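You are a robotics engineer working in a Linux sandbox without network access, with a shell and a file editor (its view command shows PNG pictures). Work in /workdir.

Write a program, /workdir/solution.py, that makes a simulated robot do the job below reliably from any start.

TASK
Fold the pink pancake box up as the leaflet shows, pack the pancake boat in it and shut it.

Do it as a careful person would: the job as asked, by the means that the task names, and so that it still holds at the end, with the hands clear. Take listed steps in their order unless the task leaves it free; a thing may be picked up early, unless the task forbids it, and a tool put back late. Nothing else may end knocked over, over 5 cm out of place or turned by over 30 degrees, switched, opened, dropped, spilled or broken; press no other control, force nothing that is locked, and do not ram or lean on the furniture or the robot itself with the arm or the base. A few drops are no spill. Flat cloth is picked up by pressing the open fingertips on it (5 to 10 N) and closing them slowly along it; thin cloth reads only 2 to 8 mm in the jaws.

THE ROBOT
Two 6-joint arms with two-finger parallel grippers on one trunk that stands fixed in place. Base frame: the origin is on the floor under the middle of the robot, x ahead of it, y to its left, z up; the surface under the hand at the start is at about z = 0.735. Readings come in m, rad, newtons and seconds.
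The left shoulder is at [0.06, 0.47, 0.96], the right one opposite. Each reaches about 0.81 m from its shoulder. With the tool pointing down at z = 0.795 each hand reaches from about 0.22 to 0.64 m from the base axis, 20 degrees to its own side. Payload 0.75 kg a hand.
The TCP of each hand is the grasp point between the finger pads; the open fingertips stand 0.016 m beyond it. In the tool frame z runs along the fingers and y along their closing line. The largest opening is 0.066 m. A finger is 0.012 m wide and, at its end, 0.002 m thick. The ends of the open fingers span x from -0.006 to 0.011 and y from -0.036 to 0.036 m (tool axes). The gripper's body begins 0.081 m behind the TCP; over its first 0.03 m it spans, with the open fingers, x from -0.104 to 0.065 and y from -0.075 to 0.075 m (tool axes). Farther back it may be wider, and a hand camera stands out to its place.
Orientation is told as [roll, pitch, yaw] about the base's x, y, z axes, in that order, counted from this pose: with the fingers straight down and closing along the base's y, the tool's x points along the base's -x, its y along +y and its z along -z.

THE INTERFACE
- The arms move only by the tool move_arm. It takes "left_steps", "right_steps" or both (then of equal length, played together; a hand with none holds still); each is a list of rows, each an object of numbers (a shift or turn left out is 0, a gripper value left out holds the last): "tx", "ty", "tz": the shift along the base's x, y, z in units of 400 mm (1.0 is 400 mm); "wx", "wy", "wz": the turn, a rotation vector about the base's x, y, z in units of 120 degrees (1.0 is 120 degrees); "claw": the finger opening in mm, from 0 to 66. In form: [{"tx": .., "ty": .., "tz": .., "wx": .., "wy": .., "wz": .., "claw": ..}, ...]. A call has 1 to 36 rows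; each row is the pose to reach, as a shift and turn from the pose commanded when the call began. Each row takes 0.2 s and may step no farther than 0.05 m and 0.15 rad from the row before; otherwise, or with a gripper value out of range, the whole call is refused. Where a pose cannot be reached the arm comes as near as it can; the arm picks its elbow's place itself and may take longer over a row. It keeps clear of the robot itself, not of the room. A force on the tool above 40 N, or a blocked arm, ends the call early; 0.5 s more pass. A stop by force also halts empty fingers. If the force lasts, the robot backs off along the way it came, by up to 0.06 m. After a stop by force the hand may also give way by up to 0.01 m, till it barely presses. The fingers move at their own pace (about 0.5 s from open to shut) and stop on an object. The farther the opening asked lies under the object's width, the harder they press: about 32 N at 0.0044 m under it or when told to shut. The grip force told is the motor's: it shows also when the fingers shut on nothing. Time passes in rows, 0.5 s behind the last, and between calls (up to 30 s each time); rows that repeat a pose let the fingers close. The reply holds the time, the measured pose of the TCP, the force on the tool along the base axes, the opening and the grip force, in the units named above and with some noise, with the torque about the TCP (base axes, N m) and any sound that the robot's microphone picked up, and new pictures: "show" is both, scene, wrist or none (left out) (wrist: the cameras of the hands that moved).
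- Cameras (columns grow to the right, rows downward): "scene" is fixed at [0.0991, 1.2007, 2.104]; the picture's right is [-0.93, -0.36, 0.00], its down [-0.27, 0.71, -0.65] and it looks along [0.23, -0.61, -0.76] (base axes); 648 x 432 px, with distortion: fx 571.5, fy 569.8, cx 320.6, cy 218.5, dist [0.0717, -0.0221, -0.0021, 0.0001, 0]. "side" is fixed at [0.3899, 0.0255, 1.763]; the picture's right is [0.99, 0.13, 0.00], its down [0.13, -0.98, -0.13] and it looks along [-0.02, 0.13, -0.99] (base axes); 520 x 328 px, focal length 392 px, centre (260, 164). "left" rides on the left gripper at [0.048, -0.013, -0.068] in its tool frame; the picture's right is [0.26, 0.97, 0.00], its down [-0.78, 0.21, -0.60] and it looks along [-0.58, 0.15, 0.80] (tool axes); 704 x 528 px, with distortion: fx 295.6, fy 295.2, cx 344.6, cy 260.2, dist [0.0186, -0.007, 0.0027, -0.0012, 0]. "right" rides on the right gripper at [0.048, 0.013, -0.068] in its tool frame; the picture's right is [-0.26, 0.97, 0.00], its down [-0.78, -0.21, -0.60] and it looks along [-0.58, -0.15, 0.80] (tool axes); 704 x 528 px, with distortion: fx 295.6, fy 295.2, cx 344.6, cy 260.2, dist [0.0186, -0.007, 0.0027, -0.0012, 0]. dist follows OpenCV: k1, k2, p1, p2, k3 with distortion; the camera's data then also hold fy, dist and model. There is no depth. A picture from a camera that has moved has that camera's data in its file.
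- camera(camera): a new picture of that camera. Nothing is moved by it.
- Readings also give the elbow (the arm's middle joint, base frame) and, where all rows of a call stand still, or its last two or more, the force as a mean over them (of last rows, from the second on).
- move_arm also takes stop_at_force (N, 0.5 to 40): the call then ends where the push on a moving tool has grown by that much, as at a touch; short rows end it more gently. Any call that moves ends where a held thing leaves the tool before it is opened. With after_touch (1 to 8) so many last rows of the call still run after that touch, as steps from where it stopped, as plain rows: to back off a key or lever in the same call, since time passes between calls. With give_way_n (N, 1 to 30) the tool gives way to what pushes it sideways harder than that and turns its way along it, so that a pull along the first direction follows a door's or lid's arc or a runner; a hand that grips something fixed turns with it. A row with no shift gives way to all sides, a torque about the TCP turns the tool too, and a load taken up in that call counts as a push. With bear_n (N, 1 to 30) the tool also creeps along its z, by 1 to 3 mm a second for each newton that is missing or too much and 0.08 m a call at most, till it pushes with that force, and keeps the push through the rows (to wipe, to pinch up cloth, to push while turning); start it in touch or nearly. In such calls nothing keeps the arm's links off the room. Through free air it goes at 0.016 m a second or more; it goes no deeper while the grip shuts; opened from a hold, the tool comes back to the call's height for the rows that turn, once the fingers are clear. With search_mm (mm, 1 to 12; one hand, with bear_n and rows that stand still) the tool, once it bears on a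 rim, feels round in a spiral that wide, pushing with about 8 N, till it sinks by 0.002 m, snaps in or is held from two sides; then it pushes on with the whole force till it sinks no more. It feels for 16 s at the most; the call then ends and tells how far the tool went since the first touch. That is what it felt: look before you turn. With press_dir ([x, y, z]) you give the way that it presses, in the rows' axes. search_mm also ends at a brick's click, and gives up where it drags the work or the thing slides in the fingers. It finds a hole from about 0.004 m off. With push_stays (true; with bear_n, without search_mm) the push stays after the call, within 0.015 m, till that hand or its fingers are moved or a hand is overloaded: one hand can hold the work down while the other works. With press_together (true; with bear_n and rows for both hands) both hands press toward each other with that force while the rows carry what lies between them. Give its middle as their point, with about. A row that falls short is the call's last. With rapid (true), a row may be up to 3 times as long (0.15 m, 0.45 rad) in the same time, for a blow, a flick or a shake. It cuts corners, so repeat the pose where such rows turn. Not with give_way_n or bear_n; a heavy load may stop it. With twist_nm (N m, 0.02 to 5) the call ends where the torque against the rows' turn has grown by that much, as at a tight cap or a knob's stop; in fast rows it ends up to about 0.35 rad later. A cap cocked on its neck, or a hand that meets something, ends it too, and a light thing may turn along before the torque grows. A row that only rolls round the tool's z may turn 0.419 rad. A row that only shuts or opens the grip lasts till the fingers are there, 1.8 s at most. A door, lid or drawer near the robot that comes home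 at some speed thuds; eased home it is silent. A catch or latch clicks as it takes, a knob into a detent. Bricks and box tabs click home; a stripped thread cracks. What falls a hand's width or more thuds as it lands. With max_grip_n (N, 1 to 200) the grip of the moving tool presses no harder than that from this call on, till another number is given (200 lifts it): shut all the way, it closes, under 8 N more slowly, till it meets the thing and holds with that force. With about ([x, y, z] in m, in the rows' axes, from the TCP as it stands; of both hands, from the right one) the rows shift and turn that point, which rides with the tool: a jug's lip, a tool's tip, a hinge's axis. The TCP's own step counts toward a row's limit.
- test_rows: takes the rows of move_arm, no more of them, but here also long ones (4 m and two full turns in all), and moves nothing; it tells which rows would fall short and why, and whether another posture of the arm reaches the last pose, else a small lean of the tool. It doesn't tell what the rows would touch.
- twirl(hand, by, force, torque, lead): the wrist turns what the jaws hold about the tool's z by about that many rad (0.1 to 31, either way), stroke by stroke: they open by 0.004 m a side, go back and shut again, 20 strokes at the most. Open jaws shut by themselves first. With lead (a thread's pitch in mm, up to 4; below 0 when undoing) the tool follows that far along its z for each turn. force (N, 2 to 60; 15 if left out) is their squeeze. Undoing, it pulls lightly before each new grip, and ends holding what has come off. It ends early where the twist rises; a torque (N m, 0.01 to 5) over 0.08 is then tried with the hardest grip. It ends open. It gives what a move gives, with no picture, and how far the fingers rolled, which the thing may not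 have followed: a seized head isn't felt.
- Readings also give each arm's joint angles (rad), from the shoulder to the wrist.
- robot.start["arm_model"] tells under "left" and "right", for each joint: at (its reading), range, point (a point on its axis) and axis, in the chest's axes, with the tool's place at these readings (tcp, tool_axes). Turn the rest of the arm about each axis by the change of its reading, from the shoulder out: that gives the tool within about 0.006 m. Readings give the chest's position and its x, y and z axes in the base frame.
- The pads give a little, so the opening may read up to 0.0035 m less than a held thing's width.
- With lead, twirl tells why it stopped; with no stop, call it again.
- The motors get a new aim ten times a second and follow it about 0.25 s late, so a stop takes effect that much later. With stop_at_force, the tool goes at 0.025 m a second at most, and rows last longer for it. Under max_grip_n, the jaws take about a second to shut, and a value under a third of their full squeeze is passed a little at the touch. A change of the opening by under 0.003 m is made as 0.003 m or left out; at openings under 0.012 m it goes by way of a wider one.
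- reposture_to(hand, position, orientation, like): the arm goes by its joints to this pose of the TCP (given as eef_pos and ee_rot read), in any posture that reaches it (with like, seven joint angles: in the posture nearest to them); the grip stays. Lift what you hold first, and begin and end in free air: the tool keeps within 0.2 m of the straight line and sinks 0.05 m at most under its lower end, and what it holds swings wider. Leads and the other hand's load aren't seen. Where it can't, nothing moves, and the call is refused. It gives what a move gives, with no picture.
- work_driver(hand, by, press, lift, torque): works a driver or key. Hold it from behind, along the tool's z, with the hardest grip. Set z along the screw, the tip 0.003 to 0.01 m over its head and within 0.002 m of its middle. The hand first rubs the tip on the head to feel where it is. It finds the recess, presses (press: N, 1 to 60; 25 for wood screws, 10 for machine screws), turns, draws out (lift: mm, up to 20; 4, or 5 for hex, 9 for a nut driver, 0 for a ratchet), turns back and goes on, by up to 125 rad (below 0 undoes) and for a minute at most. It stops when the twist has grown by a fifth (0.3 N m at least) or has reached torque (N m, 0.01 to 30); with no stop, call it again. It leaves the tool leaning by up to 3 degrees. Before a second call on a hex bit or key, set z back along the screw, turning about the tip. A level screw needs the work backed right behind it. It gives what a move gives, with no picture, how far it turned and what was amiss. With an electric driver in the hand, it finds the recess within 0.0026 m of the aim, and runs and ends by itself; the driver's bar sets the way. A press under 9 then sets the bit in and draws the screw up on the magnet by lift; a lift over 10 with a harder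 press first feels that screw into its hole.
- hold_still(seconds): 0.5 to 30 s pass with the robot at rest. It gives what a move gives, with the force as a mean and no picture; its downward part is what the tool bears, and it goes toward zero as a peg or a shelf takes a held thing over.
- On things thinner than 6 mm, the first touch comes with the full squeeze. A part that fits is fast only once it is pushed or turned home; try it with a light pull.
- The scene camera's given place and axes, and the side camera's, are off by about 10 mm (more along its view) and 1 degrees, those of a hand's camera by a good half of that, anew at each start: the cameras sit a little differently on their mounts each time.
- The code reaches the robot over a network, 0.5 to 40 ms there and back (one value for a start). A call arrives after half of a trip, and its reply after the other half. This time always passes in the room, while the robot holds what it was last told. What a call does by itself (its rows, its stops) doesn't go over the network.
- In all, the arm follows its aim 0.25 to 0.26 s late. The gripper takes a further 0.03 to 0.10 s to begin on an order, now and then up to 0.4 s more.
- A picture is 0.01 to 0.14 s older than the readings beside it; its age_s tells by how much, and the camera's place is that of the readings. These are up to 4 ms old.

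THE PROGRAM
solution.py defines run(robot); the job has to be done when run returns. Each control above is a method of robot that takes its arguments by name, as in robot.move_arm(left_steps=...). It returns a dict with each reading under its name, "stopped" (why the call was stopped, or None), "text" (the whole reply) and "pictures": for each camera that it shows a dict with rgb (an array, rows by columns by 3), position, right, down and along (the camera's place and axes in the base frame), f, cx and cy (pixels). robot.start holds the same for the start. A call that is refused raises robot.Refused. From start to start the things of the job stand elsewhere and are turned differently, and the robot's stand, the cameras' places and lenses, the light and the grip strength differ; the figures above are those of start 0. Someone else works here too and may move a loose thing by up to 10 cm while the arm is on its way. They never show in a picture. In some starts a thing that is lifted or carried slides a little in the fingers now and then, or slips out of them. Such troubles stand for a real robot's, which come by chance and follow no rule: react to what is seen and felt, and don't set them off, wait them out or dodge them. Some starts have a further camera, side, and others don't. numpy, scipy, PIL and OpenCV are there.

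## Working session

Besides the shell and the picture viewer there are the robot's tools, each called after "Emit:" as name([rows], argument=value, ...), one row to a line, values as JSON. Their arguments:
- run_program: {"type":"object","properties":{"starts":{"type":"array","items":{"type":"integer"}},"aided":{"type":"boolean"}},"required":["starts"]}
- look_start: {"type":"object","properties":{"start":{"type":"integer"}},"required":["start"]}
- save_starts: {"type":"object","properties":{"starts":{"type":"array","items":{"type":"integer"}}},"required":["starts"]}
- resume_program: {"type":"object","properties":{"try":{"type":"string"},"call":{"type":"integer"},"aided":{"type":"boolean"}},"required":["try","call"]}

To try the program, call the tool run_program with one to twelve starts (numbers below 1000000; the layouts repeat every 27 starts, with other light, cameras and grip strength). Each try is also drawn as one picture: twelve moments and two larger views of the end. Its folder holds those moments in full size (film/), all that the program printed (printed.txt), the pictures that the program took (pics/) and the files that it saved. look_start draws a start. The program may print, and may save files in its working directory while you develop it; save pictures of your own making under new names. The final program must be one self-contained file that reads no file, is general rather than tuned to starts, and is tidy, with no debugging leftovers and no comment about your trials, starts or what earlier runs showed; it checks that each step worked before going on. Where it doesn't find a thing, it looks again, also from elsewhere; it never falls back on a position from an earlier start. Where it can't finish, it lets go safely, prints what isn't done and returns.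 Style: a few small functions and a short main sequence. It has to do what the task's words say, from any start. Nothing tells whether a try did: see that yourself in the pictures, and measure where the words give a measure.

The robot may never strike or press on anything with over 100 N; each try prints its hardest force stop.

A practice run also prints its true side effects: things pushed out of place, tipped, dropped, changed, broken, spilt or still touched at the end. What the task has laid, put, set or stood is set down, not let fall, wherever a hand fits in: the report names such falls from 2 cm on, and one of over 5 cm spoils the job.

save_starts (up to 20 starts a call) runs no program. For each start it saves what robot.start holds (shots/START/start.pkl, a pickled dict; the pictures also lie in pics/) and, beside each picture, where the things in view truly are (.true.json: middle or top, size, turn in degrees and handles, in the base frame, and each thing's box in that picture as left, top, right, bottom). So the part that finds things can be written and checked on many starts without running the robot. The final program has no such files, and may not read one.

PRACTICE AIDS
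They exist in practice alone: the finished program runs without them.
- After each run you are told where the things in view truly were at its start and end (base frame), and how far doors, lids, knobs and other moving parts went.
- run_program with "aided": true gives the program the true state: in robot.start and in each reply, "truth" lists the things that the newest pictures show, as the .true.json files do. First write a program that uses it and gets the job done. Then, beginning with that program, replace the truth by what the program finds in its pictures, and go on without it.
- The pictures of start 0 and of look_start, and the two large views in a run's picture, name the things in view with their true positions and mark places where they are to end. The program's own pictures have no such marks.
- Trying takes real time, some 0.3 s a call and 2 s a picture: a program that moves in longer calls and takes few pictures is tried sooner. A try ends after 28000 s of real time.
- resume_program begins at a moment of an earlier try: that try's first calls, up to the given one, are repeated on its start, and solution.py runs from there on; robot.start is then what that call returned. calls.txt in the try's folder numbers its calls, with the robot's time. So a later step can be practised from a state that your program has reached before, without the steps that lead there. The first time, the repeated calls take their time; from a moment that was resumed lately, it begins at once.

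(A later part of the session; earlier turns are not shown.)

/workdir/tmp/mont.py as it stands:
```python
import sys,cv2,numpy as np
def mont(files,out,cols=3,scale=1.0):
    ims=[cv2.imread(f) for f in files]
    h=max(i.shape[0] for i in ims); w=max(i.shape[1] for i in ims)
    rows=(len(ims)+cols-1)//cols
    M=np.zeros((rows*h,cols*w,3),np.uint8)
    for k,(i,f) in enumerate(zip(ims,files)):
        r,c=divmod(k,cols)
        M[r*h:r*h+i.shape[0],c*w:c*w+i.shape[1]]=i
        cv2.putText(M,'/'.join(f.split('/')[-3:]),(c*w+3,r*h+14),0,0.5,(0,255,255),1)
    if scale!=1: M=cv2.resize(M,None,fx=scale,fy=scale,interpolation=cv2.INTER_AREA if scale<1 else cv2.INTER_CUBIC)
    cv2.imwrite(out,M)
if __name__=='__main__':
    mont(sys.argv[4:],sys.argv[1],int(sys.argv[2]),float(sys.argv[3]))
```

```bash
cd /workdir; cat prog/e_lid.py; cat prog/z_dev.py; cat prog/x.py; cat lg.sh lp.sh; cat tmp/dry.py
```

```text
# ---------------------------------------------------------------- the boat

PARK = flat(480, -260, 90)
GRIP_HEIGHT = 10


def find_boat(rig, arm):
    for x, y in ((400, -215), (400, -330), (380, -100), (300, -250)):
        rig.move({arm: route(arm, hand(x, y, 260, 0, 10, 220), 66, 260)})
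        boat = spot_boat(rig.look(arm))
        if boat is not None:
            return boat
    raise Unfinished("the boat is not to be seen")


def grip_on(arm, boat):
    """The hand's pose on the boat, in the boat's frame: it leans along the boat as far as the arm's reach needs."""
    for lean in (0, 12, -12, 22, -22, 30, -30):
        grip = hand(0, 0, GRIP_HEIGHT, 0, lean, 0)
        if arm.reaches(boat @ grip) and arm.reaches(boat @ shift(-25, 0, 50) @ grip):
            return grip
    raise Unfinished("the boat is out of reach")


def take_boat(rig, arm, boat):
    """Look at the boat from close by and grip it lightly across its middle; gives its pose and the grip."""
    for _ in range(4):
        grip = grip_on(arm, boat)
        rig.move({arm: route(arm, boat @ shift(-25, 0, 50) @ grip, 66, 60)})
        seen = spot_boat(rig.look(arm))
        seen = find_boat(rig, arm) if seen is None else min(seen, seen @ flat(0, 0, 180), key=lambda T: norm(gap(T, boat)[1]))
        steady, boat = near(seen, boat, 12, 6), seen
        if steady:
            rig.move({arm: [raised(boat @ grip, 38)]})
            rig.settle(arm)
            rig.move({arm: [boat @ grip]}, 8)
            rig.settle(arm)
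            rig.grip(arm, 0, max_grip_n=5)
            rig.wait(1)
            check_boat(arm)
            return boat, grip
    raise Mishap("the boat does not stay where it was seen")


def check_boat(arm):
    if not 42 < arm.width < 58:
        raise Mishap("the boat is not in the hand")


def carry(rig, arm, boat, grip, places):
    """Lead the boat through places and set it down at the last; if the way is blocked, bring it back."""
    try:
        rig.move({arm: [place @ grip for place in places[:-1]]}, 15)
        rig.settle(arm)
        check_boat(arm)
        rig.move({arm: [places[-1] @ grip]}, 5)
    except Mishap:
        if 42 < arm.width < 58:
            height = arm.goal[2, 3] / MM
            rig.move({arm: [lifted(places[1] @ grip, height), lifted(boat @ grip, height), boat @ grip]}, 10)
        raise
    rig.settle(arm)
    rig.grip(arm, 58, max_grip_n=200)


def park_boat(rig, arm):
    """Set the boat aside, so that the blank has room."""
    for _ in range(4):
        boat = find_boat(rig, arm)
        if near(boat, PARK, 20, 25):
            return
        try:
            boat, grip = take_boat(rig, arm, boat)
            carry(rig, arm, boat, grip, [raised(boat, 15), raised(blend(boat, PARK, 0.5), 15), raised(PARK, 15), PARK])
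            leave(rig, arm)
        except Mishap as mishap:
            recover(rig, mishap)
    raise Unfinished("the boat is in the blank's way")


def pack(rig, arm):
    """Carry the boat in from the side, leaning away from the lid, and check that it stands in the box."""
    def over(u, v, z):
        return rig.box @ hand(u, v, z, 90, 12, 180) @ inv(hand(0, 0, GRIP_HEIGHT))
    boat, grip = take_boat(rig, arm, find_boat(rig, arm))
    way = [raised(boat, 15), over(-10, -265, 32), over(-10, -210, 32), over(-5, -200, 88), over(3, -3, 88), over(13, -3, 60), over(13, -3, 18.5)]
    carry(rig, arm, boat, grip, way)
    rig.move({arm: [over(13, -3, 45) @ grip, over(0, -30, 100) @ grip]}, 12)
    seen = spot_boat(rig.look(arm), CARD)
    rig.move({arm: [over(-30, -150, 120) @ grip]})
    if seen is None or norm(gap(seen, rig.box)[0]) > 30 * MM:
        raise Mishap("the boat is not in the box")


# ---------------------------------------------------------------- the lid

def lid_frame(angle):
    """Turns what is given for the upright lid to where it is when shut by `angle`."""
    return about([0, -1, 0], [59, 0, 59.6], angle)


def tuck_frame(lid, angle):
    return lid_frame(lid) @ about([0, -1, 0], [59, 0, 174.3], angle)


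def set_lid_back(rig, arm):
    """Bend the lid back, so that the hand has room over the box."""
    def touch(angle):
        return mirrored(arm, *(lid_frame(angle) @ shift(52, 50, 163))[:3, 3] / MM, 0, 28, 170)
    hold_side(rig, rig.other(arm))
    travel(rig, arm, touch(12), 0, 150)
    work(rig, arm, [touch(-10), touch(-25), at(touch(-45), [2, 0, -1])], 6)
    rig.wait(5)
    work(rig, arm, [touch(-15), touch(12)], 10)
    let_go(rig, rig.other(arm), 30)


def tuck_wings(rig, _):
    """Pinch both wings, swing them in and lower the lid until the side walls hold them."""
    def grip(arm, angle, lid):
        return lid_frame(lid) @ about(arm.side * UP, [59, 86.9 * arm.side, 0], angle) @ mirrored(arm, 59, 114, 139, -90, 12, 90)

    def first(arm):
        return grip(arm, rig.angles.get(arm.name + " wing", 0), rig.angles["lid"])

    def away(arm):
        pose = grip(arm, 91, 55)
        return [at(pose, claw=14), pose] + [shift(v=v * arm.side) @ pose @ shift(z=-30) for v in (12, 70)]
    for arm in rig.arms:
        travel(rig, arm, first(arm) @ shift(z=-30), 60, 170)
    both(rig, lambda arm: [first(arm), at(first(arm), claw=0), first(arm), first(arm)], 10)
    for arm in rig.arms:
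        check_pinch(arm)
    both(rig, lambda arm: [at(grip(arm, np.interp(k, [0, 6], [rig.angles.get(arm.name + " wing", 0), 91]), np.interp(k, [0, 4], [rig.angles["lid"], 0])), -4 * UP) for k in range(7)], 8)
    both(rig, lambda arm: [at(grip(arm, 91, a), -4 * UP) for a in range(5, 56, 5)], 6)
    rig.wait(4)
    both(rig, away, 10)


def crease_tuck(rig, arm):
    """Pinch the tuck flap from the side and bend it over."""
    def grip(lid, angle):
        return tuck_frame(lid, angle) @ mirrored(arm, 59, 70, 200, 90, 90, 90)
    lid, tuck = rig.angles["lid"], rig.angles.get("tuck", 0)
    rig.move({arm: placed(rig, [mirrored(arm, -40, 180, 150, 20, 10, 90), at(grip(lid, tuck) @ shift(z=-45), claw=50)])})
    rig.settle(arm)
    work(rig, arm, [grip(lid, tuck)], 10)
    rig.grip(arm, 0)
    check_pinch(arm)
    work(rig, arm, [grip(np.interp(k, [0, 3], [lid, 42]), np.interp(k, [0, 6], [tuck, 88])) for k in range(7)], 8)
    rig.wait(6)
    work(rig, arm, [grip(42, 70), grip(42, 52)], 8)
    let_go(rig, arm, 16, 45)
    rig.move({arm: placed(rig, [mirrored(arm, -30, 160, 190, -20, 30, 90)])})


def astride(arm, lid, tuck, on_tuck, on_lid, force=0):
    """Waypoint with one fingertip on the outside of the tuck flap and one on the lid, so far from their crease."""
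    tips = [(tuck_frame(lid, tuck) @ shift(60.5, 20 * arm.side, 174.3 + on_tuck))[:3, 3], (lid_frame(lid) @ shift(60.5, 20 * arm.side, 174.3 - on_lid))[:3, 3]]
    y, middle = unit(tips[1] - tips[0]), (tips[0] + tips[1]) / 2
    x = np.cross(y, heading(90 * arm.side))
    z = -np.sign(x[2]) * x * np.cos(np.radians(25)) - heading(90 * arm.side) * np.sin(np.radians(25))
    y = y * -np.sign(np.cross(y, z)[2])
    return at(frame(np.transpose([np.cross(y, z), y, z]), middle), -force * UP, min(66, norm(tips[1] - tips[0]) / MM))


def lower_lid(rig, arm):
    """Take lid and tuck flap between the fingers, lower the flap behind the front wall and press the lid home."""
    def press(lid, force):
        spot = (lid_frame(lid) @ shift(61, 20 * arm.side, 146))[:3, 3]
        pose = frame(p=spot) @ about([0, 1, 0], [0, 0, 0], -8) @ mirrored(arm, 0, 0, 0, -90, 20, 90)
        return at(finger(pose, np.sign(pose[0, 1]), 60), -force * UP, 60)
    lid = np.clip(rig.angles["lid"] + 3, 35, 55)
    above = raised(astride(arm, lid, 50, 38, 25)[0], 25)
    travel(rig, arm, above, 66, 190)
    work(rig, arm, [astride(arm, lid, 50, 38, 25), astride(arm, lid + 1, 70, 38, 28, 4), astride(arm, lid + 3, 85, 38, 30, 6)], 5)
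    work(rig, arm, [astride(arm, lid + 4, 100, 38, 30, 6), astride(arm, lid + 5, 122, 36, 30, 6)], 4)
    work(rig, arm, [astride(arm, a, 122, 36, 30, 5) for a in np.linspace(lid + 10, 72, 4)], 8)
    work(rig, arm, [astride(arm, 73, 112, 30, 30, 4), astride(arm, 74, 104, 22, 28, 3), astride(arm, 75, 85, 18, 28, 3)], 5)
    work(rig, arm, [press(76, 3), press(90, 5), press(90, 12)], 4)
    rig.wait(10)
    leave(rig, arm, 120)


def shut(rig, arm):
    other = rig.other(arm)
    hold(rig, other, mirrored(other, 10, 94.5, 62, 0, 38, 90))
    inspect(rig)
    if rig.angles.get("tuck", 0) < 30:
        crease_tuck(rig, arm)
        inspect(rig, {"lid": 39, "tuck": 50})
    lower_lid(rig, arm)
    leave(rig, other, 120)



# ================================================================ DEV ONLY
import pickle, os, time, traceback, sys
np.set_printoptions(suppress=True, linewidth=170)
D = dict(n=0, t=0, truth={}, W=None, step=0, skip=0, stop=99, shots=0)
NAME = {'outer wall': 'wall', 'wall top': 'rim', 'inner wall': 'lining', 'lid wing': 'wing', 'front wall': 'front', 'back wall': 'back', 'tuck flap': 'tuck'}
def short(n): return ''.join({'left':'L','right':'R','front':'f','back':'b','ear':'E','wall':'W','rim':'R','lining':'I','wing':'G'}.get(w, w) for w in n.split())
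def say(*a):
    with open('log.txt', 'a') as f: f.write('#%d %ds ' % (D['n'], D['t']) + ' '.join(' '.join(map(str, a)).replace('[ ', '[').split()).replace('[ ', '[') + '\n')
class Spy:
    def __init__(s, robot): s.r = robot; s.start = robot.start; s.Refused = robot.Refused
    def __getattr__(s, k):
        f = getattr(s.r, k)
        def g(**kw):
            r = f(**kw); D['n'] += 1; D['t'] = r.get('t', D['t'])
            if k != 'camera': D['truth'] = {}; D['reply'] = {k: v for k, v in r.items() if k != 'pictures'}
            for t in r.get('truth', []): D['truth'][t['name']] = t
            for l in r['text'].split('\n'):
                if l.startswith('heard'): say('SOUND', l[:100])
            if r.get('stopped'): say('STOPPED', where(), str(r['stopped'])[:200])
            for key in r:
                if 'out of reach' in key: say('REACH', where(), key[:150], r[key])
            return r
        return g
def where(): return '/'.join('%s:%d' % (f.name, f.lineno) for f in traceback.extract_stack() if f.name in STEPS)
def true_box():
    T = D['truth']; b = T.get('pink pancake box')
    if b is None: return None
    yaw = np.radians(b['yaw'] + 90); ys = []
    for n, s in (('left outer wall', 0), ('right outer wall', np.pi), ('front wall', -np.pi / 2), ('back wall', np.pi / 2)):
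        t = T.get('pink pancake box ' + n)
        if t: ys.append((np.arctan2(t['axis'][1], t['axis'][0]) + s - yaw + np.pi) % (2 * np.pi) - np.pi)
    return flat(b['centre'][0] / MM, b['centre'][1] / MM, np.degrees(yaw + (np.mean(ys) if ys else 0)))
def true_angles():
    out = {}
    for n, t in D['truth'].items():
        if 'now' in t and n.startswith('pink'):
            n = n[17:]
            for a, b in NAME.items(): n = n.replace(a, b)
            out[n] = t['now']
    return out
def pose_text(T): return '%.0f,%.0f,%.1f' % (*T[:2, 3] / MM, yaw_of(T))
def report(rig, tag, expected=()):
    s, B, A = 'box ' + pose_text(rig.box), true_box(), true_angles()
    if B is not None and D['W'] is not None:
        E = inv(D['W'] @ B) @ rig.box; s += ' err %.1f,%.1f,%.1f' % (*E[:2, 3] / MM, yaw_of(E))
        if D['truth']['pink pancake box']['tilt']: s += ' TILT %s' % D['truth']['pink pancake box']['tilt']
    last = D.setdefault('last', {})
    for n in PANELS:
        e, t = rig.angles.get(n, 0), A.get(n)
        if n in expected or (t is not None and (abs(e - t) > 8 or abs(t - last.get(n, 0)) > 8)):
            s += ' %s=%.0f' % (short(n), e) + ('' if t is None else '(%.0f)' % t)
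        if t is not None: last[n] = t
    say(tag, s)
def state(rig, tag='', cams=('side',)):
    for c in cams: rig.robot.camera(camera=c if c in rig.robot.start['pictures'] or c != 'side' else 'scene')
    s, B = '', true_box()
    if B is not None and D['W'] is not None: s = 'moved ' + pose_text(inv(rig.box) @ D['W'] @ B) + ' t%s' % D['truth']['pink pancake box']['tilt']
    last = D.setdefault('last2', {})
    for n, t in true_angles().items():
        if abs(t - last.get(n, 0)) > 2: s += ' %s=%.0f' % (short(n), t); last[n] = t
    for a in rig.arms:
        R = rig.box[:3, :3].T
        s += ' |%s %s e%s F%s w%.1f' % (a.name[0], ((inv(rig.box) @ a.pose())[:3, 3] / MM).round().astype(int), (R @ gap(a.goal, a.pose())[0] / MM).round().astype(int), np.round(D['reply'][a.name + '_wrist_force']).astype(int), a.width)
    say('  ' + tag, s)
_look, _agreement, _inspect, _calibrate, _add, _spot, _achieve, _slide, _recover, _park, _check = Rig.look, agreement, inspect, calibrate, Calibration.add, spot_boat, achieve, slide, recover, park_boat, check_boat
def look(s, arm):
    p = s.robot.camera(camera=arm.name)['pictures'][arm.name]; v = View(p, arm)
    v.raw = dict(p, rgb=cv2.imencode('.jpg', p['rgb'], [1, 97, cv2.IMWRITE_JPEG_SAMPLING_FACTOR, cv2.IMWRITE_JPEG_SAMPLING_FACTOR_444])[1], balance=arm.balance, camera=v.camera, q=v.q, width=v.width, arm=arm.name); return v
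Rig.look = look
def agreement(views, box, angles):
    D['agree'], D['views'] = _agreement(views, box, angles), views; return D['agree']
def inspect(rig, expected=()):
    before = rig.box, dict(rig.angles); _inspect(rig, expected)
    report(rig, 'see[%s] %.2f' % (where().split('/')[-1].split(':')[0], D['agree']), expected); B = true_box()
    if B is not None and D['W'] is not None:
        pickle.dump(dict(views=[v.raw for v in D['views']], before=before, expected=expected, box=D['W'] @ B, angles={**D['last']}, got=(rig.box, rig.angles)), open('see%03d.pkl' % D['n'], 'wb'))
def add(s, view):
    c = _add(s, view); D['counts'].setdefault(s.arm.name, []).append(int(c)); return c
Calibration.add = add
def calibrate(rig):
    D['counts'] = {}; r = _calibrate(rig); B = true_box()
    if B is not None: D['W'] = rig.box @ inv(B)
    say('cal', *D['counts'].values(), 'box', pose_text(rig.box), '' if B is None else 'true ' + pose_text(B)); return r
def spot_boat(view, floor=0):
    b, t = _spot(view, floor), D['truth'].get('pancake boat'); s = 'boat ' + ('None' if b is None else pose_text(b))
    if t and D['W'] is not None:
        T = D['W'] @ flat(t['centre'][0] / MM, t['centre'][1] / MM, t['yaw'])
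        if b is not None: E = inv(b) @ T; s += ' err %.1f,%.1f,%.0f' % (*-E[:2, 3] / MM, (yaw_of(E) + 90) % 180 - 90)
        else: s += ' true ' + pose_text(T)
        if t['tilt']: s += ' TILT %s' % t['tilt']
    pickle.dump(dict(view=view.raw, floor=floor), open('boat%03d.pkl' % D['n'], 'wb')); say(s); return b
def check_boat(arm): say('boat width %.1f' % arm.width); _check(arm)
def recover(rig, reason): say('RECOVER', reason); _recover(rig, reason)
def counted(f):
    def g(rig, *a):
        if 'lay_out' in where(): return f(rig, *a)
        D['step'] += 1
        if D['step'] < D['skip']: return
        robot, rig.robot = rig.robot, None
        pickle.dump(dict(D={k: D[k] for k in ('n', 'W', 'step', 'last', 'stage')}, rig={k: v for k, v in rig.__dict__.items() if k not in ('arms', 'left', 'right')}, arms=[x.__dict__ for x in rig.arms]), open('step%d.pkl' % D['step'], 'wb')); rig.robot = robot
        if D['step'] > D['stop']: raise SystemExit
        say('STEP', D['step'], getattr(a[0], '__name__', 'slide')); f(rig, *a)
    return g
achieve, slide = counted(_achieve), counted(_slide)
STEPS = 'lay_out calibrate drag slide park_boat take_boat carry pack prise overfold fold_back_ear bend_back lift_front fold_front fold_front_ear hold_back hold_side lift_side roll_side press_tabs fold_side set_lid_back tuck_wings crease_tuck lower_lid shut recover achieve'.split()
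RESUME, STOP = None, 99
def run(robot):
    D['stop'] = STOP; stages = [lay_out, fold_tray, fill, close]
    if RESUME:
        d = pickle.load(open('/workdir/runs/%s/step%d.pkl' % RESUME, 'rb')); rig = Rig.__new__(Rig); rig.__dict__.update(d['rig'])
        rig.arms = rig.left, rig.right = Arm.__new__(Arm), Arm.__new__(Arm)
        for a, v in zip(rig.arms, d['arms']): a.__dict__.update(v)
        rig.robot = Spy(robot); D.update(d['D']); D['skip'], D['step'] = D['step'], 0; stages = stages[1:]
    else: rig = Rig(Spy(robot))
    try:
        for stage in stages: D['stage'] = stage.__name__; stage(rig)
        say('DONE')
    except (Mishap, Unfinished, robot.Refused) as reason:
        say('FAILED', where(), reason); recover(rig, reason)
    except SystemExit: say('STOP')
    except Exception: say('CRASH', traceback.format_exc()[-600:])
RESUME,STOP=('044_start10',5),5
def fold_front(rig, arm):
    other, back, front = rig.other(arm), Crease(59, -20 * arm.side, 0, 58, 0.5), Crease(-59, 76 * arm.side, 180, 58, 0.5)
    def rocker(angle):
        return hand(*(back.point + 48 * back.along(angle) + 2.5 * UP), 0, 30, 90 * other.side)
    def wedge(angle, out=0):
        return shift(v=out * arm.side) @ finger(hand(*(front.point + 46 * front.along(angle)), 0, 48, 90 * arm.side), arm.side, 64)
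    rest = rig.angles["back"]
    travel(rig, arm, wedge(4, 90), 64); state(rig,'out',['side','right'])
    travel(rig, other, rocker(rest + 18), 0); state(rig,'above')
    work(rig, other, [rocker(rest - 9)], 4); state(rig,'rocked',['side','right'])
    work(rig, arm, [wedge(4,45)], 10); state(rig,'half',['side','right'])
    work(rig, arm, [wedge(4)], 10); state(rig,'in',['side','right'])
    work(rig, other, [rocker(rest + 15)], 5); state(rig,'released',['side','right'])
    hold_floor(rig, other); state(rig,'held',['side','right'])
    raise SystemExit
#!/bin/sh
# lg.sh [grep] [run number]
cd /workdir/runs; n=${2:-$(ls -d */ | tail -1 | cut -c1-3)}; for d in ${n}_*; do echo "== $d"; grep -E "${1:-.}" $d/log.txt; done
#!/bin/bash
# lp.sh n cols scale : montage of last n pictures of the newest run
cd /workdir/runs; d=$(ls -dt */ | head -1); python3 ../tmp/mont.py ../tmp/a.png ${2:-2} ${3:-0.8} $(ls $d/pics/*.png | tail -${1:-4})
"""Dry run with a fake robot: reach, limits, hand-hand, hand-stand, hand-box clearance. usage: dry.py starts..."""
import sys,pickle,os,json,glob,inspect as I
for f in 'a_core b_see c_move d_fold e_lid f_main'.split(): exec(compile(open(f'/workdir/prog/{f}.py').read(),f,'exec'))
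PARTS=[((-38,-75,-125),(12,75,-90)),((-107,-21,-150),(-38,21,-105)),((12,-25,-110),(62,25,-75)),((-35,-30,-220),(25,30,-125)),((-25,-45,-90),(18,45,-55))]
G=np.concatenate([np.stack(np.meshgrid(*[np.linspace(a,b,5) for a,b in zip(lo,hi)]),-1).reshape(-1,3) for lo,hi in PARTS])*MM
def dist(p):
    d=[]
    for lo,hi in PARTS:
        o=np.maximum(np.array(lo)-p,p-np.array(hi)); d.append(np.where(o.max(1)>0,norm(np.maximum(o,0),axis=1),o.max(1)).min())
    return min(d)
def where(): return '/'.join([f.function for f in I.stack(0) if f.filename[1]=='_' and f.function not in('move','achieve','run','travel','work','settle')][:2][::-1])
warn={}; S={}
def play(self,aims,**o):
    n=max(len(a) for a in aims.values()); w=where(); S['rows']+=n+3
    pts=np.concatenate([apply(T,PANELS[k][3]) for k,T in panel_poses(self.box,self.angles).items()])
    def note(k,v,lim):
        if v<lim: warn[w,k]=min(warn.get((w,k),999),round(v))
    for i in range(n):
        for arm,a in aims.items():
            arm.aim=a[min(i,len(a)-1)][0]; arm.q=arm.aim-arm.lag(arm.aim)-arm.trim; c=a[min(i,len(a)-1)][1]
            arm.width=c if c>0 else (48.5 if 'boat' in w or 'carry' in w else 1.8)
            P=arm.pose(); g=apply(P,G)/MM
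            note(arm.name[0]+' stand',np.maximum(g[:,0]-172,g[:,2]-125).min(),3); note(arm.name[0]+' table',g[:,2].min(),8)
            note(arm.name[0]+' box',dist(apply(inv(P),pts)/MM),6)
            note(arm.name[0]+' reach',606-norm(apply(inv(arm.base)@P,[0,0,-.216])-arm.points[1])/MM,8)
        A,B=self.left.pose(),self.right.pose(); note('hands',min(dist(apply(inv(A)@B,G)/MM),dist(apply(inv(B)@A,G)/MM)),12)
    for arm,a in aims.items():
        r=arm.rows(a); P=np.array([[x[k] for k in('tx','ty','tz')] for x in r])*.4
        if len(P)>1 and norm(np.diff(P,axis=0),axis=1).max()>.05: note('LONG',0,1)
Rig.play=play; Rig.sync=lambda s,a:None; Rig.look=lambda s,a:None
def wait(s,t): S['rows']+=5*t
Rig.wait=wait
Arm.lag=lambda s,q:np.zeros(6); Arm.learn=lambda s,b:None
Calibration.add=lambda s,v:100
def find_box(rig): rig.box=S['box']
def fit_box(views,box,angles,worked=()): return box,dict(angles)
scan_angle=lambda v,b,a,n:a[n]; agreement=lambda *a:1
spot_boat=lambda v,floor=0:S['boat']
_carry,_drag,_press,_hb=carry,drag,press_tabs,hold_back
def carry(rig,arm,boat,grip,places): _carry(rig,arm,boat,grip,places); S['boat']=places[-1]
def drag(rig,goal): _drag(rig,goal); rig.box=goal
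def press_tabs(rig,arm): rig.angles.update(side_angles(arm,90,90,90)); _press(rig,arm); rig.clicks+=2
def hold_back(rig,arm): _hb(rig,arm); rig.angles['back']=90
class Fake: Refused=KeyboardInterrupt
for s in map(int,sys.argv[1:]):
    r=Fake(); r.start=pickle.load(open(f'/workdir/shots/{s}/start.pkl','rb'))
    T={x['name']:x for f in glob.glob(f'/workdir/shots/{s}/pics/*.true.json') for x in json.load(open(f))['things']}
    b,o=T['pink pancake box'],T['pancake boat']
    S.update(rows=0,box=flat(*np.array(b['centre'][:2])/MM,b['yaw']+90),boat=flat(*np.array(o['centre'][:2])/MM,o['yaw']%180)); warn.clear()
    if os.environ.get('LAY'):
        try: lay_out(Rig(r))
        except (Mishap,Unfinished) as e: print('FAIL',e)
    else: run(r)
    print(s,'%ds'%(S['rows']/5),'; '.join(f'{w} {k} {v}' for (w,k),v in warn.items()))
```

```bash
cd /workdir; ls runs | tail -12; ls runs/045_start10 runs/045_start10/pics | head -60; ./lg.sh . 045; ./lg.sh . 044 | head -120
```

```text
041_start23
041_start25
041_start37
041_start64
041_start8
042_start10
043_start10
044_start10
044_start12
044_start21
044_start9
045_start10
runs/045_start10:
calls.txt
film
film.png
log.txt
pics
printed.txt
solution.py
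step5.pkl

runs/045_start10/pics:
175_right.json
175_right.png
179_scene.json
179_scene.png
180_right.json
180_right.png
185_scene.json
185_scene.png
187_scene.json
187_scene.png
188_right.json
188_right.png
190_scene.json
190_scene.png
191_right.json
191_right.png
193_scene.json
193_scene.png
194_right.json
194_right.png
196_scene.json
196_scene.png
197_right.json
197_right.png
203_scene.json
203_scene.png
204_right.json
204_right.png
== 045_start10
#143 0s STEP 5 fold_front
#147 331s out moved 0,0,0.0 t0 LbE=90 RbE=103 b=31 |l [-20 148 151] e[0 -2 1] F[-1 1 1] w66.0 |r [-104 -144 28] e[1 1 0] F[-3 -1 3] w66.0
#152 340s above moved 0,0,0.0 t0 |l [91 20 40] e[0 0 1] F[0 -1 -4] w0.0 |r [-103 -143 28] e[2 1 0] F[-1 -1 2] w66.0
#155 342s rocked moved 2,0,0.0 t13 |l [104 20 21] e[1 0 0] F[-7 6 2] w0.0 |r [-103 -143 28] e[2 1 0] F[-1 -1 1] w66.0
#158 344s half moved 2,0,0.0 t13 |l [105 19 21] e[1 -1 0] F[-7 6 2] w0.0 |r [-106 -101 28] e[-1 -2 0] F[-3 -3 3] w66.0
#161 346s in moved 9,17,-2.9 t15 RfE=3 |l [105 19 21] e[1 -1 0] F[-6 5 2] w0.0 |r [-105 -56 26] e[-1 -1 -2] F[-2 -5 3] w63.0
#164 347s released moved 9,18,-2.9 t15 |l [92 21 37] e[-1 1 -1] F[8 -7 -4] w0.0 |r [-105 -55 26] e[0 -1 -2] F[-2 -3 3] w63.0
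#171 354s held moved 11,23,-4.0 t0 RfE=32 |l [10 25 3] e[0 1 -1] F[-2 4 32] w0.0 |r [-105 -54 26] e[-1 0 -2] F[-1 -3 1] w63.0
#171 354s STOP
== 044_start10
#29 36s cal [106, 124, 127, 119, 116, 106, 125, 127] [117, 128, 127, 124, 114, 101, 107, 79] box 303,0,-1.8 true 305,2,-1.7
#31 45s boat 479,-240,54.6 err 0.5,2.6,0
#33 50s boat 479,-242,54.5 err -1.9,2.1,0
#40 59s boat width 48.5
#42 62s boat width 48.5
#47 73s boat 479,-253,90.0 err 1.5,1.7,-0
#50 78s see[lay_out] 0.98 box 302,0,-1.6 err -0.1,-0.0,0.2
#75 114s cal [105, 125, 130, 143, 114, 104, 125, 127] [107, 131, 126, 110, 114, 103, 108, 115] box 302,1,-1.9 true 305,2,-1.7
#78 118s see[lay_out] 0.98 box 302,0,-1.8 err -0.5,-0.3,0.0
#78 118s STEP 1 fold_back_ear
#99 182s see[achieve] 0.98 box 302,1,-1.7 err -0.6,0.3,0.2 RbE=102(103)
#99 182s STEP 2 fold_back_ear
#116 242s see[achieve] 0.97 box 302,1,-2.0 err -0.6,-0.0,-0.2 LbE=103(103)
#116 242s STEP 3 bend_back
#133 289s see[achieve] 0.96 box 302,2,-1.4 err -0.2,-0.0,-0.1 b=31 LbE=95(90)
#133 289s STEP 4 slide
#138 307s see[slide] 0.95 box 356,1,-0.5 err -0.6,-0.6,-0.3
#143 324s see[slide] 0.96 box 360,1,-0.2 err -0.2,-0.0,-0.0
#143 324s STEP 5 fold_front
#167 400s see[achieve] 0.95 box 369,23,-3.2 err -0.6,-0.8,0.3 f=38(0) LfE=-17(0) RfE=-91(42)
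#167 400s STEP 6 fold_front_ear
#171 408s RECOVER the left hand missed the card
#178 418s see[achieve] 0.96 box 370,24,-3.5 err 0.3,0.5,0.0 f=8(0) RfE=40(42)
#183 427s RECOVER the left hand missed the card
#190 438s see[achieve] 0.96 box 369,24,-3.5 err -0.4,0.5,0.1 RfE=42(42)
#195 446s RECOVER the left hand missed the card
#202 457s see[achieve] 0.96 box 369,24,-3.5 err -0.4,0.7,0.1 RfE=42(42)
#202 457s FAILED fold front ear failed three times
#202 457s RECOVER fold front ear failed three times
== 044_start12
#29 37s cal [119, 122, 90, 85, 108, 108, 97, 63] [115, 164, 159, 149, 120, 95, 160, 135] box 320,61,37.8 true 315,59,37.7
#31 45s boat 502,-220,95.6 err 1.6,0.9,1
#33 52s boat 503,-221,95.5 err 0.1,-0.3,1
#43 63s boat width 45.5
#47 67s boat width 45.5
#55 80s boat 480,-259,90.0 err 1.0,0.7,0
#58 86s see[lay_out] 0.99 box 320,61,37.8 err -0.3,0.3,0.0
#63 106s see[slide] 0.99 box 300,-0,10.3 err -0.3,0.7,-0.3
#68 123s see[slide] 0.99 box 299,-3,4.2 err 0.1,0.7,0.0
#73 140s see[slide] 0.99 box 299,-2,3.2 err -0.1,0.5,-0.3
#78 156s see[slide] 0.99 box 301,-2,2.1 err -0.2,0.4,-0.3
#83 173s see[slide] 0.99 box 301,-2,2.1 err 0.0,0.2,-0.4
#88 190s see[slide] 0.99 box 301,-1,1.9 err 0.8,-0.0,0.1
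#113 226s cal [118, 138, 118, 78, 127, 105, 131, 66] [135, 152, 133, 109, 132, 118, 133, 128] box 301,-1,2.2 true 295,-3,1.7
#116 231s see[lay_out] 0.99 box 301,-2,2.2 err -0.2,-0.1,0.0
#116 231s STEP 1 fold_back_ear
#137 294s see[achieve] 0.99 box 301,-1,2.3 err -0.4,0.0,-0.5 RbE=103(103)
#137 294s STEP 2 fold_back_ear
#157 356s see[achieve] 0.99 box 301,-2,2.3 err -0.4,-0.2,-0.5 LbE=105(103)
#157 356s STEP 3 bend_back
#175 403s see[achieve] 0.99 box 301,0,3.3 err -0.5,0.5,-0.0 b=31(33) LbE=96(90)
#175 403s STEP 4 slide
#180 421s see[slide] 0.99 box 360,-2,2.5 err -0.3,-0.2,-0.3
#185 437s see[slide] 0.99 box 361,-1,2.1 err 0.1,-0.6,-0.1
#190 454s see[slide] 0.99 box 362,-1,1.2 err 0.3,0.7,-0.4
#190 454s STEP 5 fold_front
#198 474s STOPPED achieve:1130/fold_front:809/lift_front:799 stopped in row 8 (right hand): the force on the tool passed its limit at 48 N (the readings are from after the stop); the commanded pose is now the measured one
#199 474s RECOVER stopped in row 8 (right hand): the force on the tool passed its limit at 48 N (the readings are from after the stop); the commanded pose is now the measured one
#206 489s see[achieve] 0.99 box 362,1,2.0 err 0.0,-0.1,-0.2 f=-0(0) LfE=-3(0) RfE=0(1)
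#235 570s see[achieve] 0.99 box 371,23,-2.1 err -0.5,-0.4,-0.3 f=-1(0) LfE=-3(0) RfE=38(40)
#242 589s STOPPED achieve:1130/fold_front:809/lift_front:799 stopped in row 7 (right hand): the force on the tool passed its limit at 45 N (the readings are from after the stop); the commanded pose is now the measured one
#243 590s RECOVER stopped in row 7 (right hand): the force on the tool passed its limit at 45 N (the readings are from after the stop); the commanded pose is now the measured one
#250 604s see[achieve] 0.98 box 371,25,-1.3 err 0.3,0.2,-0.1 f=32(-0) LfE=-11(0) RfE=-74(33)
#250 604s FAILED fold front failed three times
#250 604s RECOVER fold front failed three times
== 044_start21
#23 28s FAILED the left hand cannot reach [0.42 0.35 0.11]
#23 28s RECOVER the left hand cannot reach [0.42 0.35 0.11]
== 044_start9
#29 36s cal [110, 124, 129, 142, 108, 102, 118, 126] [114, 147, 166, 138, 121, 90, 163, 135] box 324,95,-4.0 true 319,94,-4.0
#31 44s boat None true 510,-175,-10.0
#33 46s boat None true 510,-175,-10.0
#35 50s boat None true 510,-175,-10.0
#37 52s boat 509,-174,170.4 err 1.1,-1.1,-0
#40 63s boat 512,-171,170.2 err -1.6,-3.8,-0
#47 73s boat width 48.3
#50 78s boat width 48.3
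#56 90s boat None true 478,-261,-90.0
#58 93s boat None true 478,-261,-90.0
#60 96s boat 475,-257,90.1 err 4.3,3.1,-0
#63 102s see[lay_out] 0.98 box 323,95,-4.1 err -0.8,0.3,-0.1
#68 120s see[slide] 0.98 box 305,10,-1.4 err -1.0,1.4,-0.3
#73 137s see[slide] 0.98 box 302,4,-0.8 err -0.7,0.5,-0.2
#98 172s cal [105, 123, 133, 139, 112, 97, 124, 126] [111, 131, 126, 108, 119, 103, 119, 116] box 303,4,-0.6 true 298,2,-0.6
#101 177s see[lay_out] 0.98 box 303,4,-0.6 err -0.1,0.0,-0.0
#101 177s STEP 1 fold_back_ear
#118 237s see[achieve] 0.98 box 304,4,-0.4 err 0.4,0.4,0.2 RbE=102(103)
#118 237s STEP 2 fold_back_ear
#139 300s see[achieve] 0.98 box 304,4,-0.3 err 1.0,-0.5,0.3 LbE=102(103)
#139 300s STEP 3 bend_back
#158 348s see[achieve] 0.97 box 304,5,0.3 err 1.0,-0.4,0.3 b=31(32) LbE=93(90)
#158 348s STEP 4 slide
#163 366s see[slide] 0.97 box 357,-1,0.3 err 1.1,0.3,0.3
#163 366s STEP 5 fold_front
#182 415s REACH achieve:1130/fold_front:812/overfold:751 right hand out of reach, approached as far as the arm can row 2 (row 2: the arm would meet the robot's body; short by 0.006 m and 0.017 rad)
#184 416s RECOVER a pose was out of reach
#191 430s see[achieve] 0.97 box 367,26,-4.5 err 1.8,1.1,0.1 f=4(0) LfE=-3(0) RfE=41(43)
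#216 507s see[achieve] 0.97 box 382,25,2.6 err 0.9,0.3,-0.2 f=47(50) LfE=0(0) RfE=-125(43)
#223 530s STOPPED achieve:1130/fold_front:812/overfold:751 stopped in row 33 (left hand): the force on the tool passed its limit at 40 N (the readings are from after the stop); the commanded pose is now the measured one
#225 531s RECOVER stopped in row 33 (left hand): the force on the tool passed its limit at 40 N (the readings are from after the stop); the commanded pose is now the measured one
#232 545s see[achieve] 0.97 box 401,38,11.8 err 1.2,-0.7,0.3 f=51(52) LfE=-1(0) RfE=37(43)
#232 545s FAILED fold front failed three times
#232 545s RECOVER fold front failed three times
```

View /workdir/start0/pics/000_scene.png

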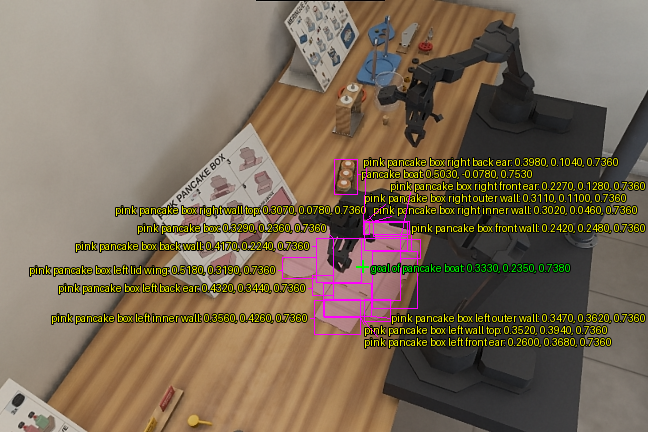

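```bash
cd /workdir; python3 tmp/mont.py tmp/a.png 2 0.9 runs/045_start10/pics/188_right.png runs/045_start10/pics/191_right.png runs/045_start10/pics/194_right.png runs/045_start10/pics/204_right.png
```

```text
(no output)
```

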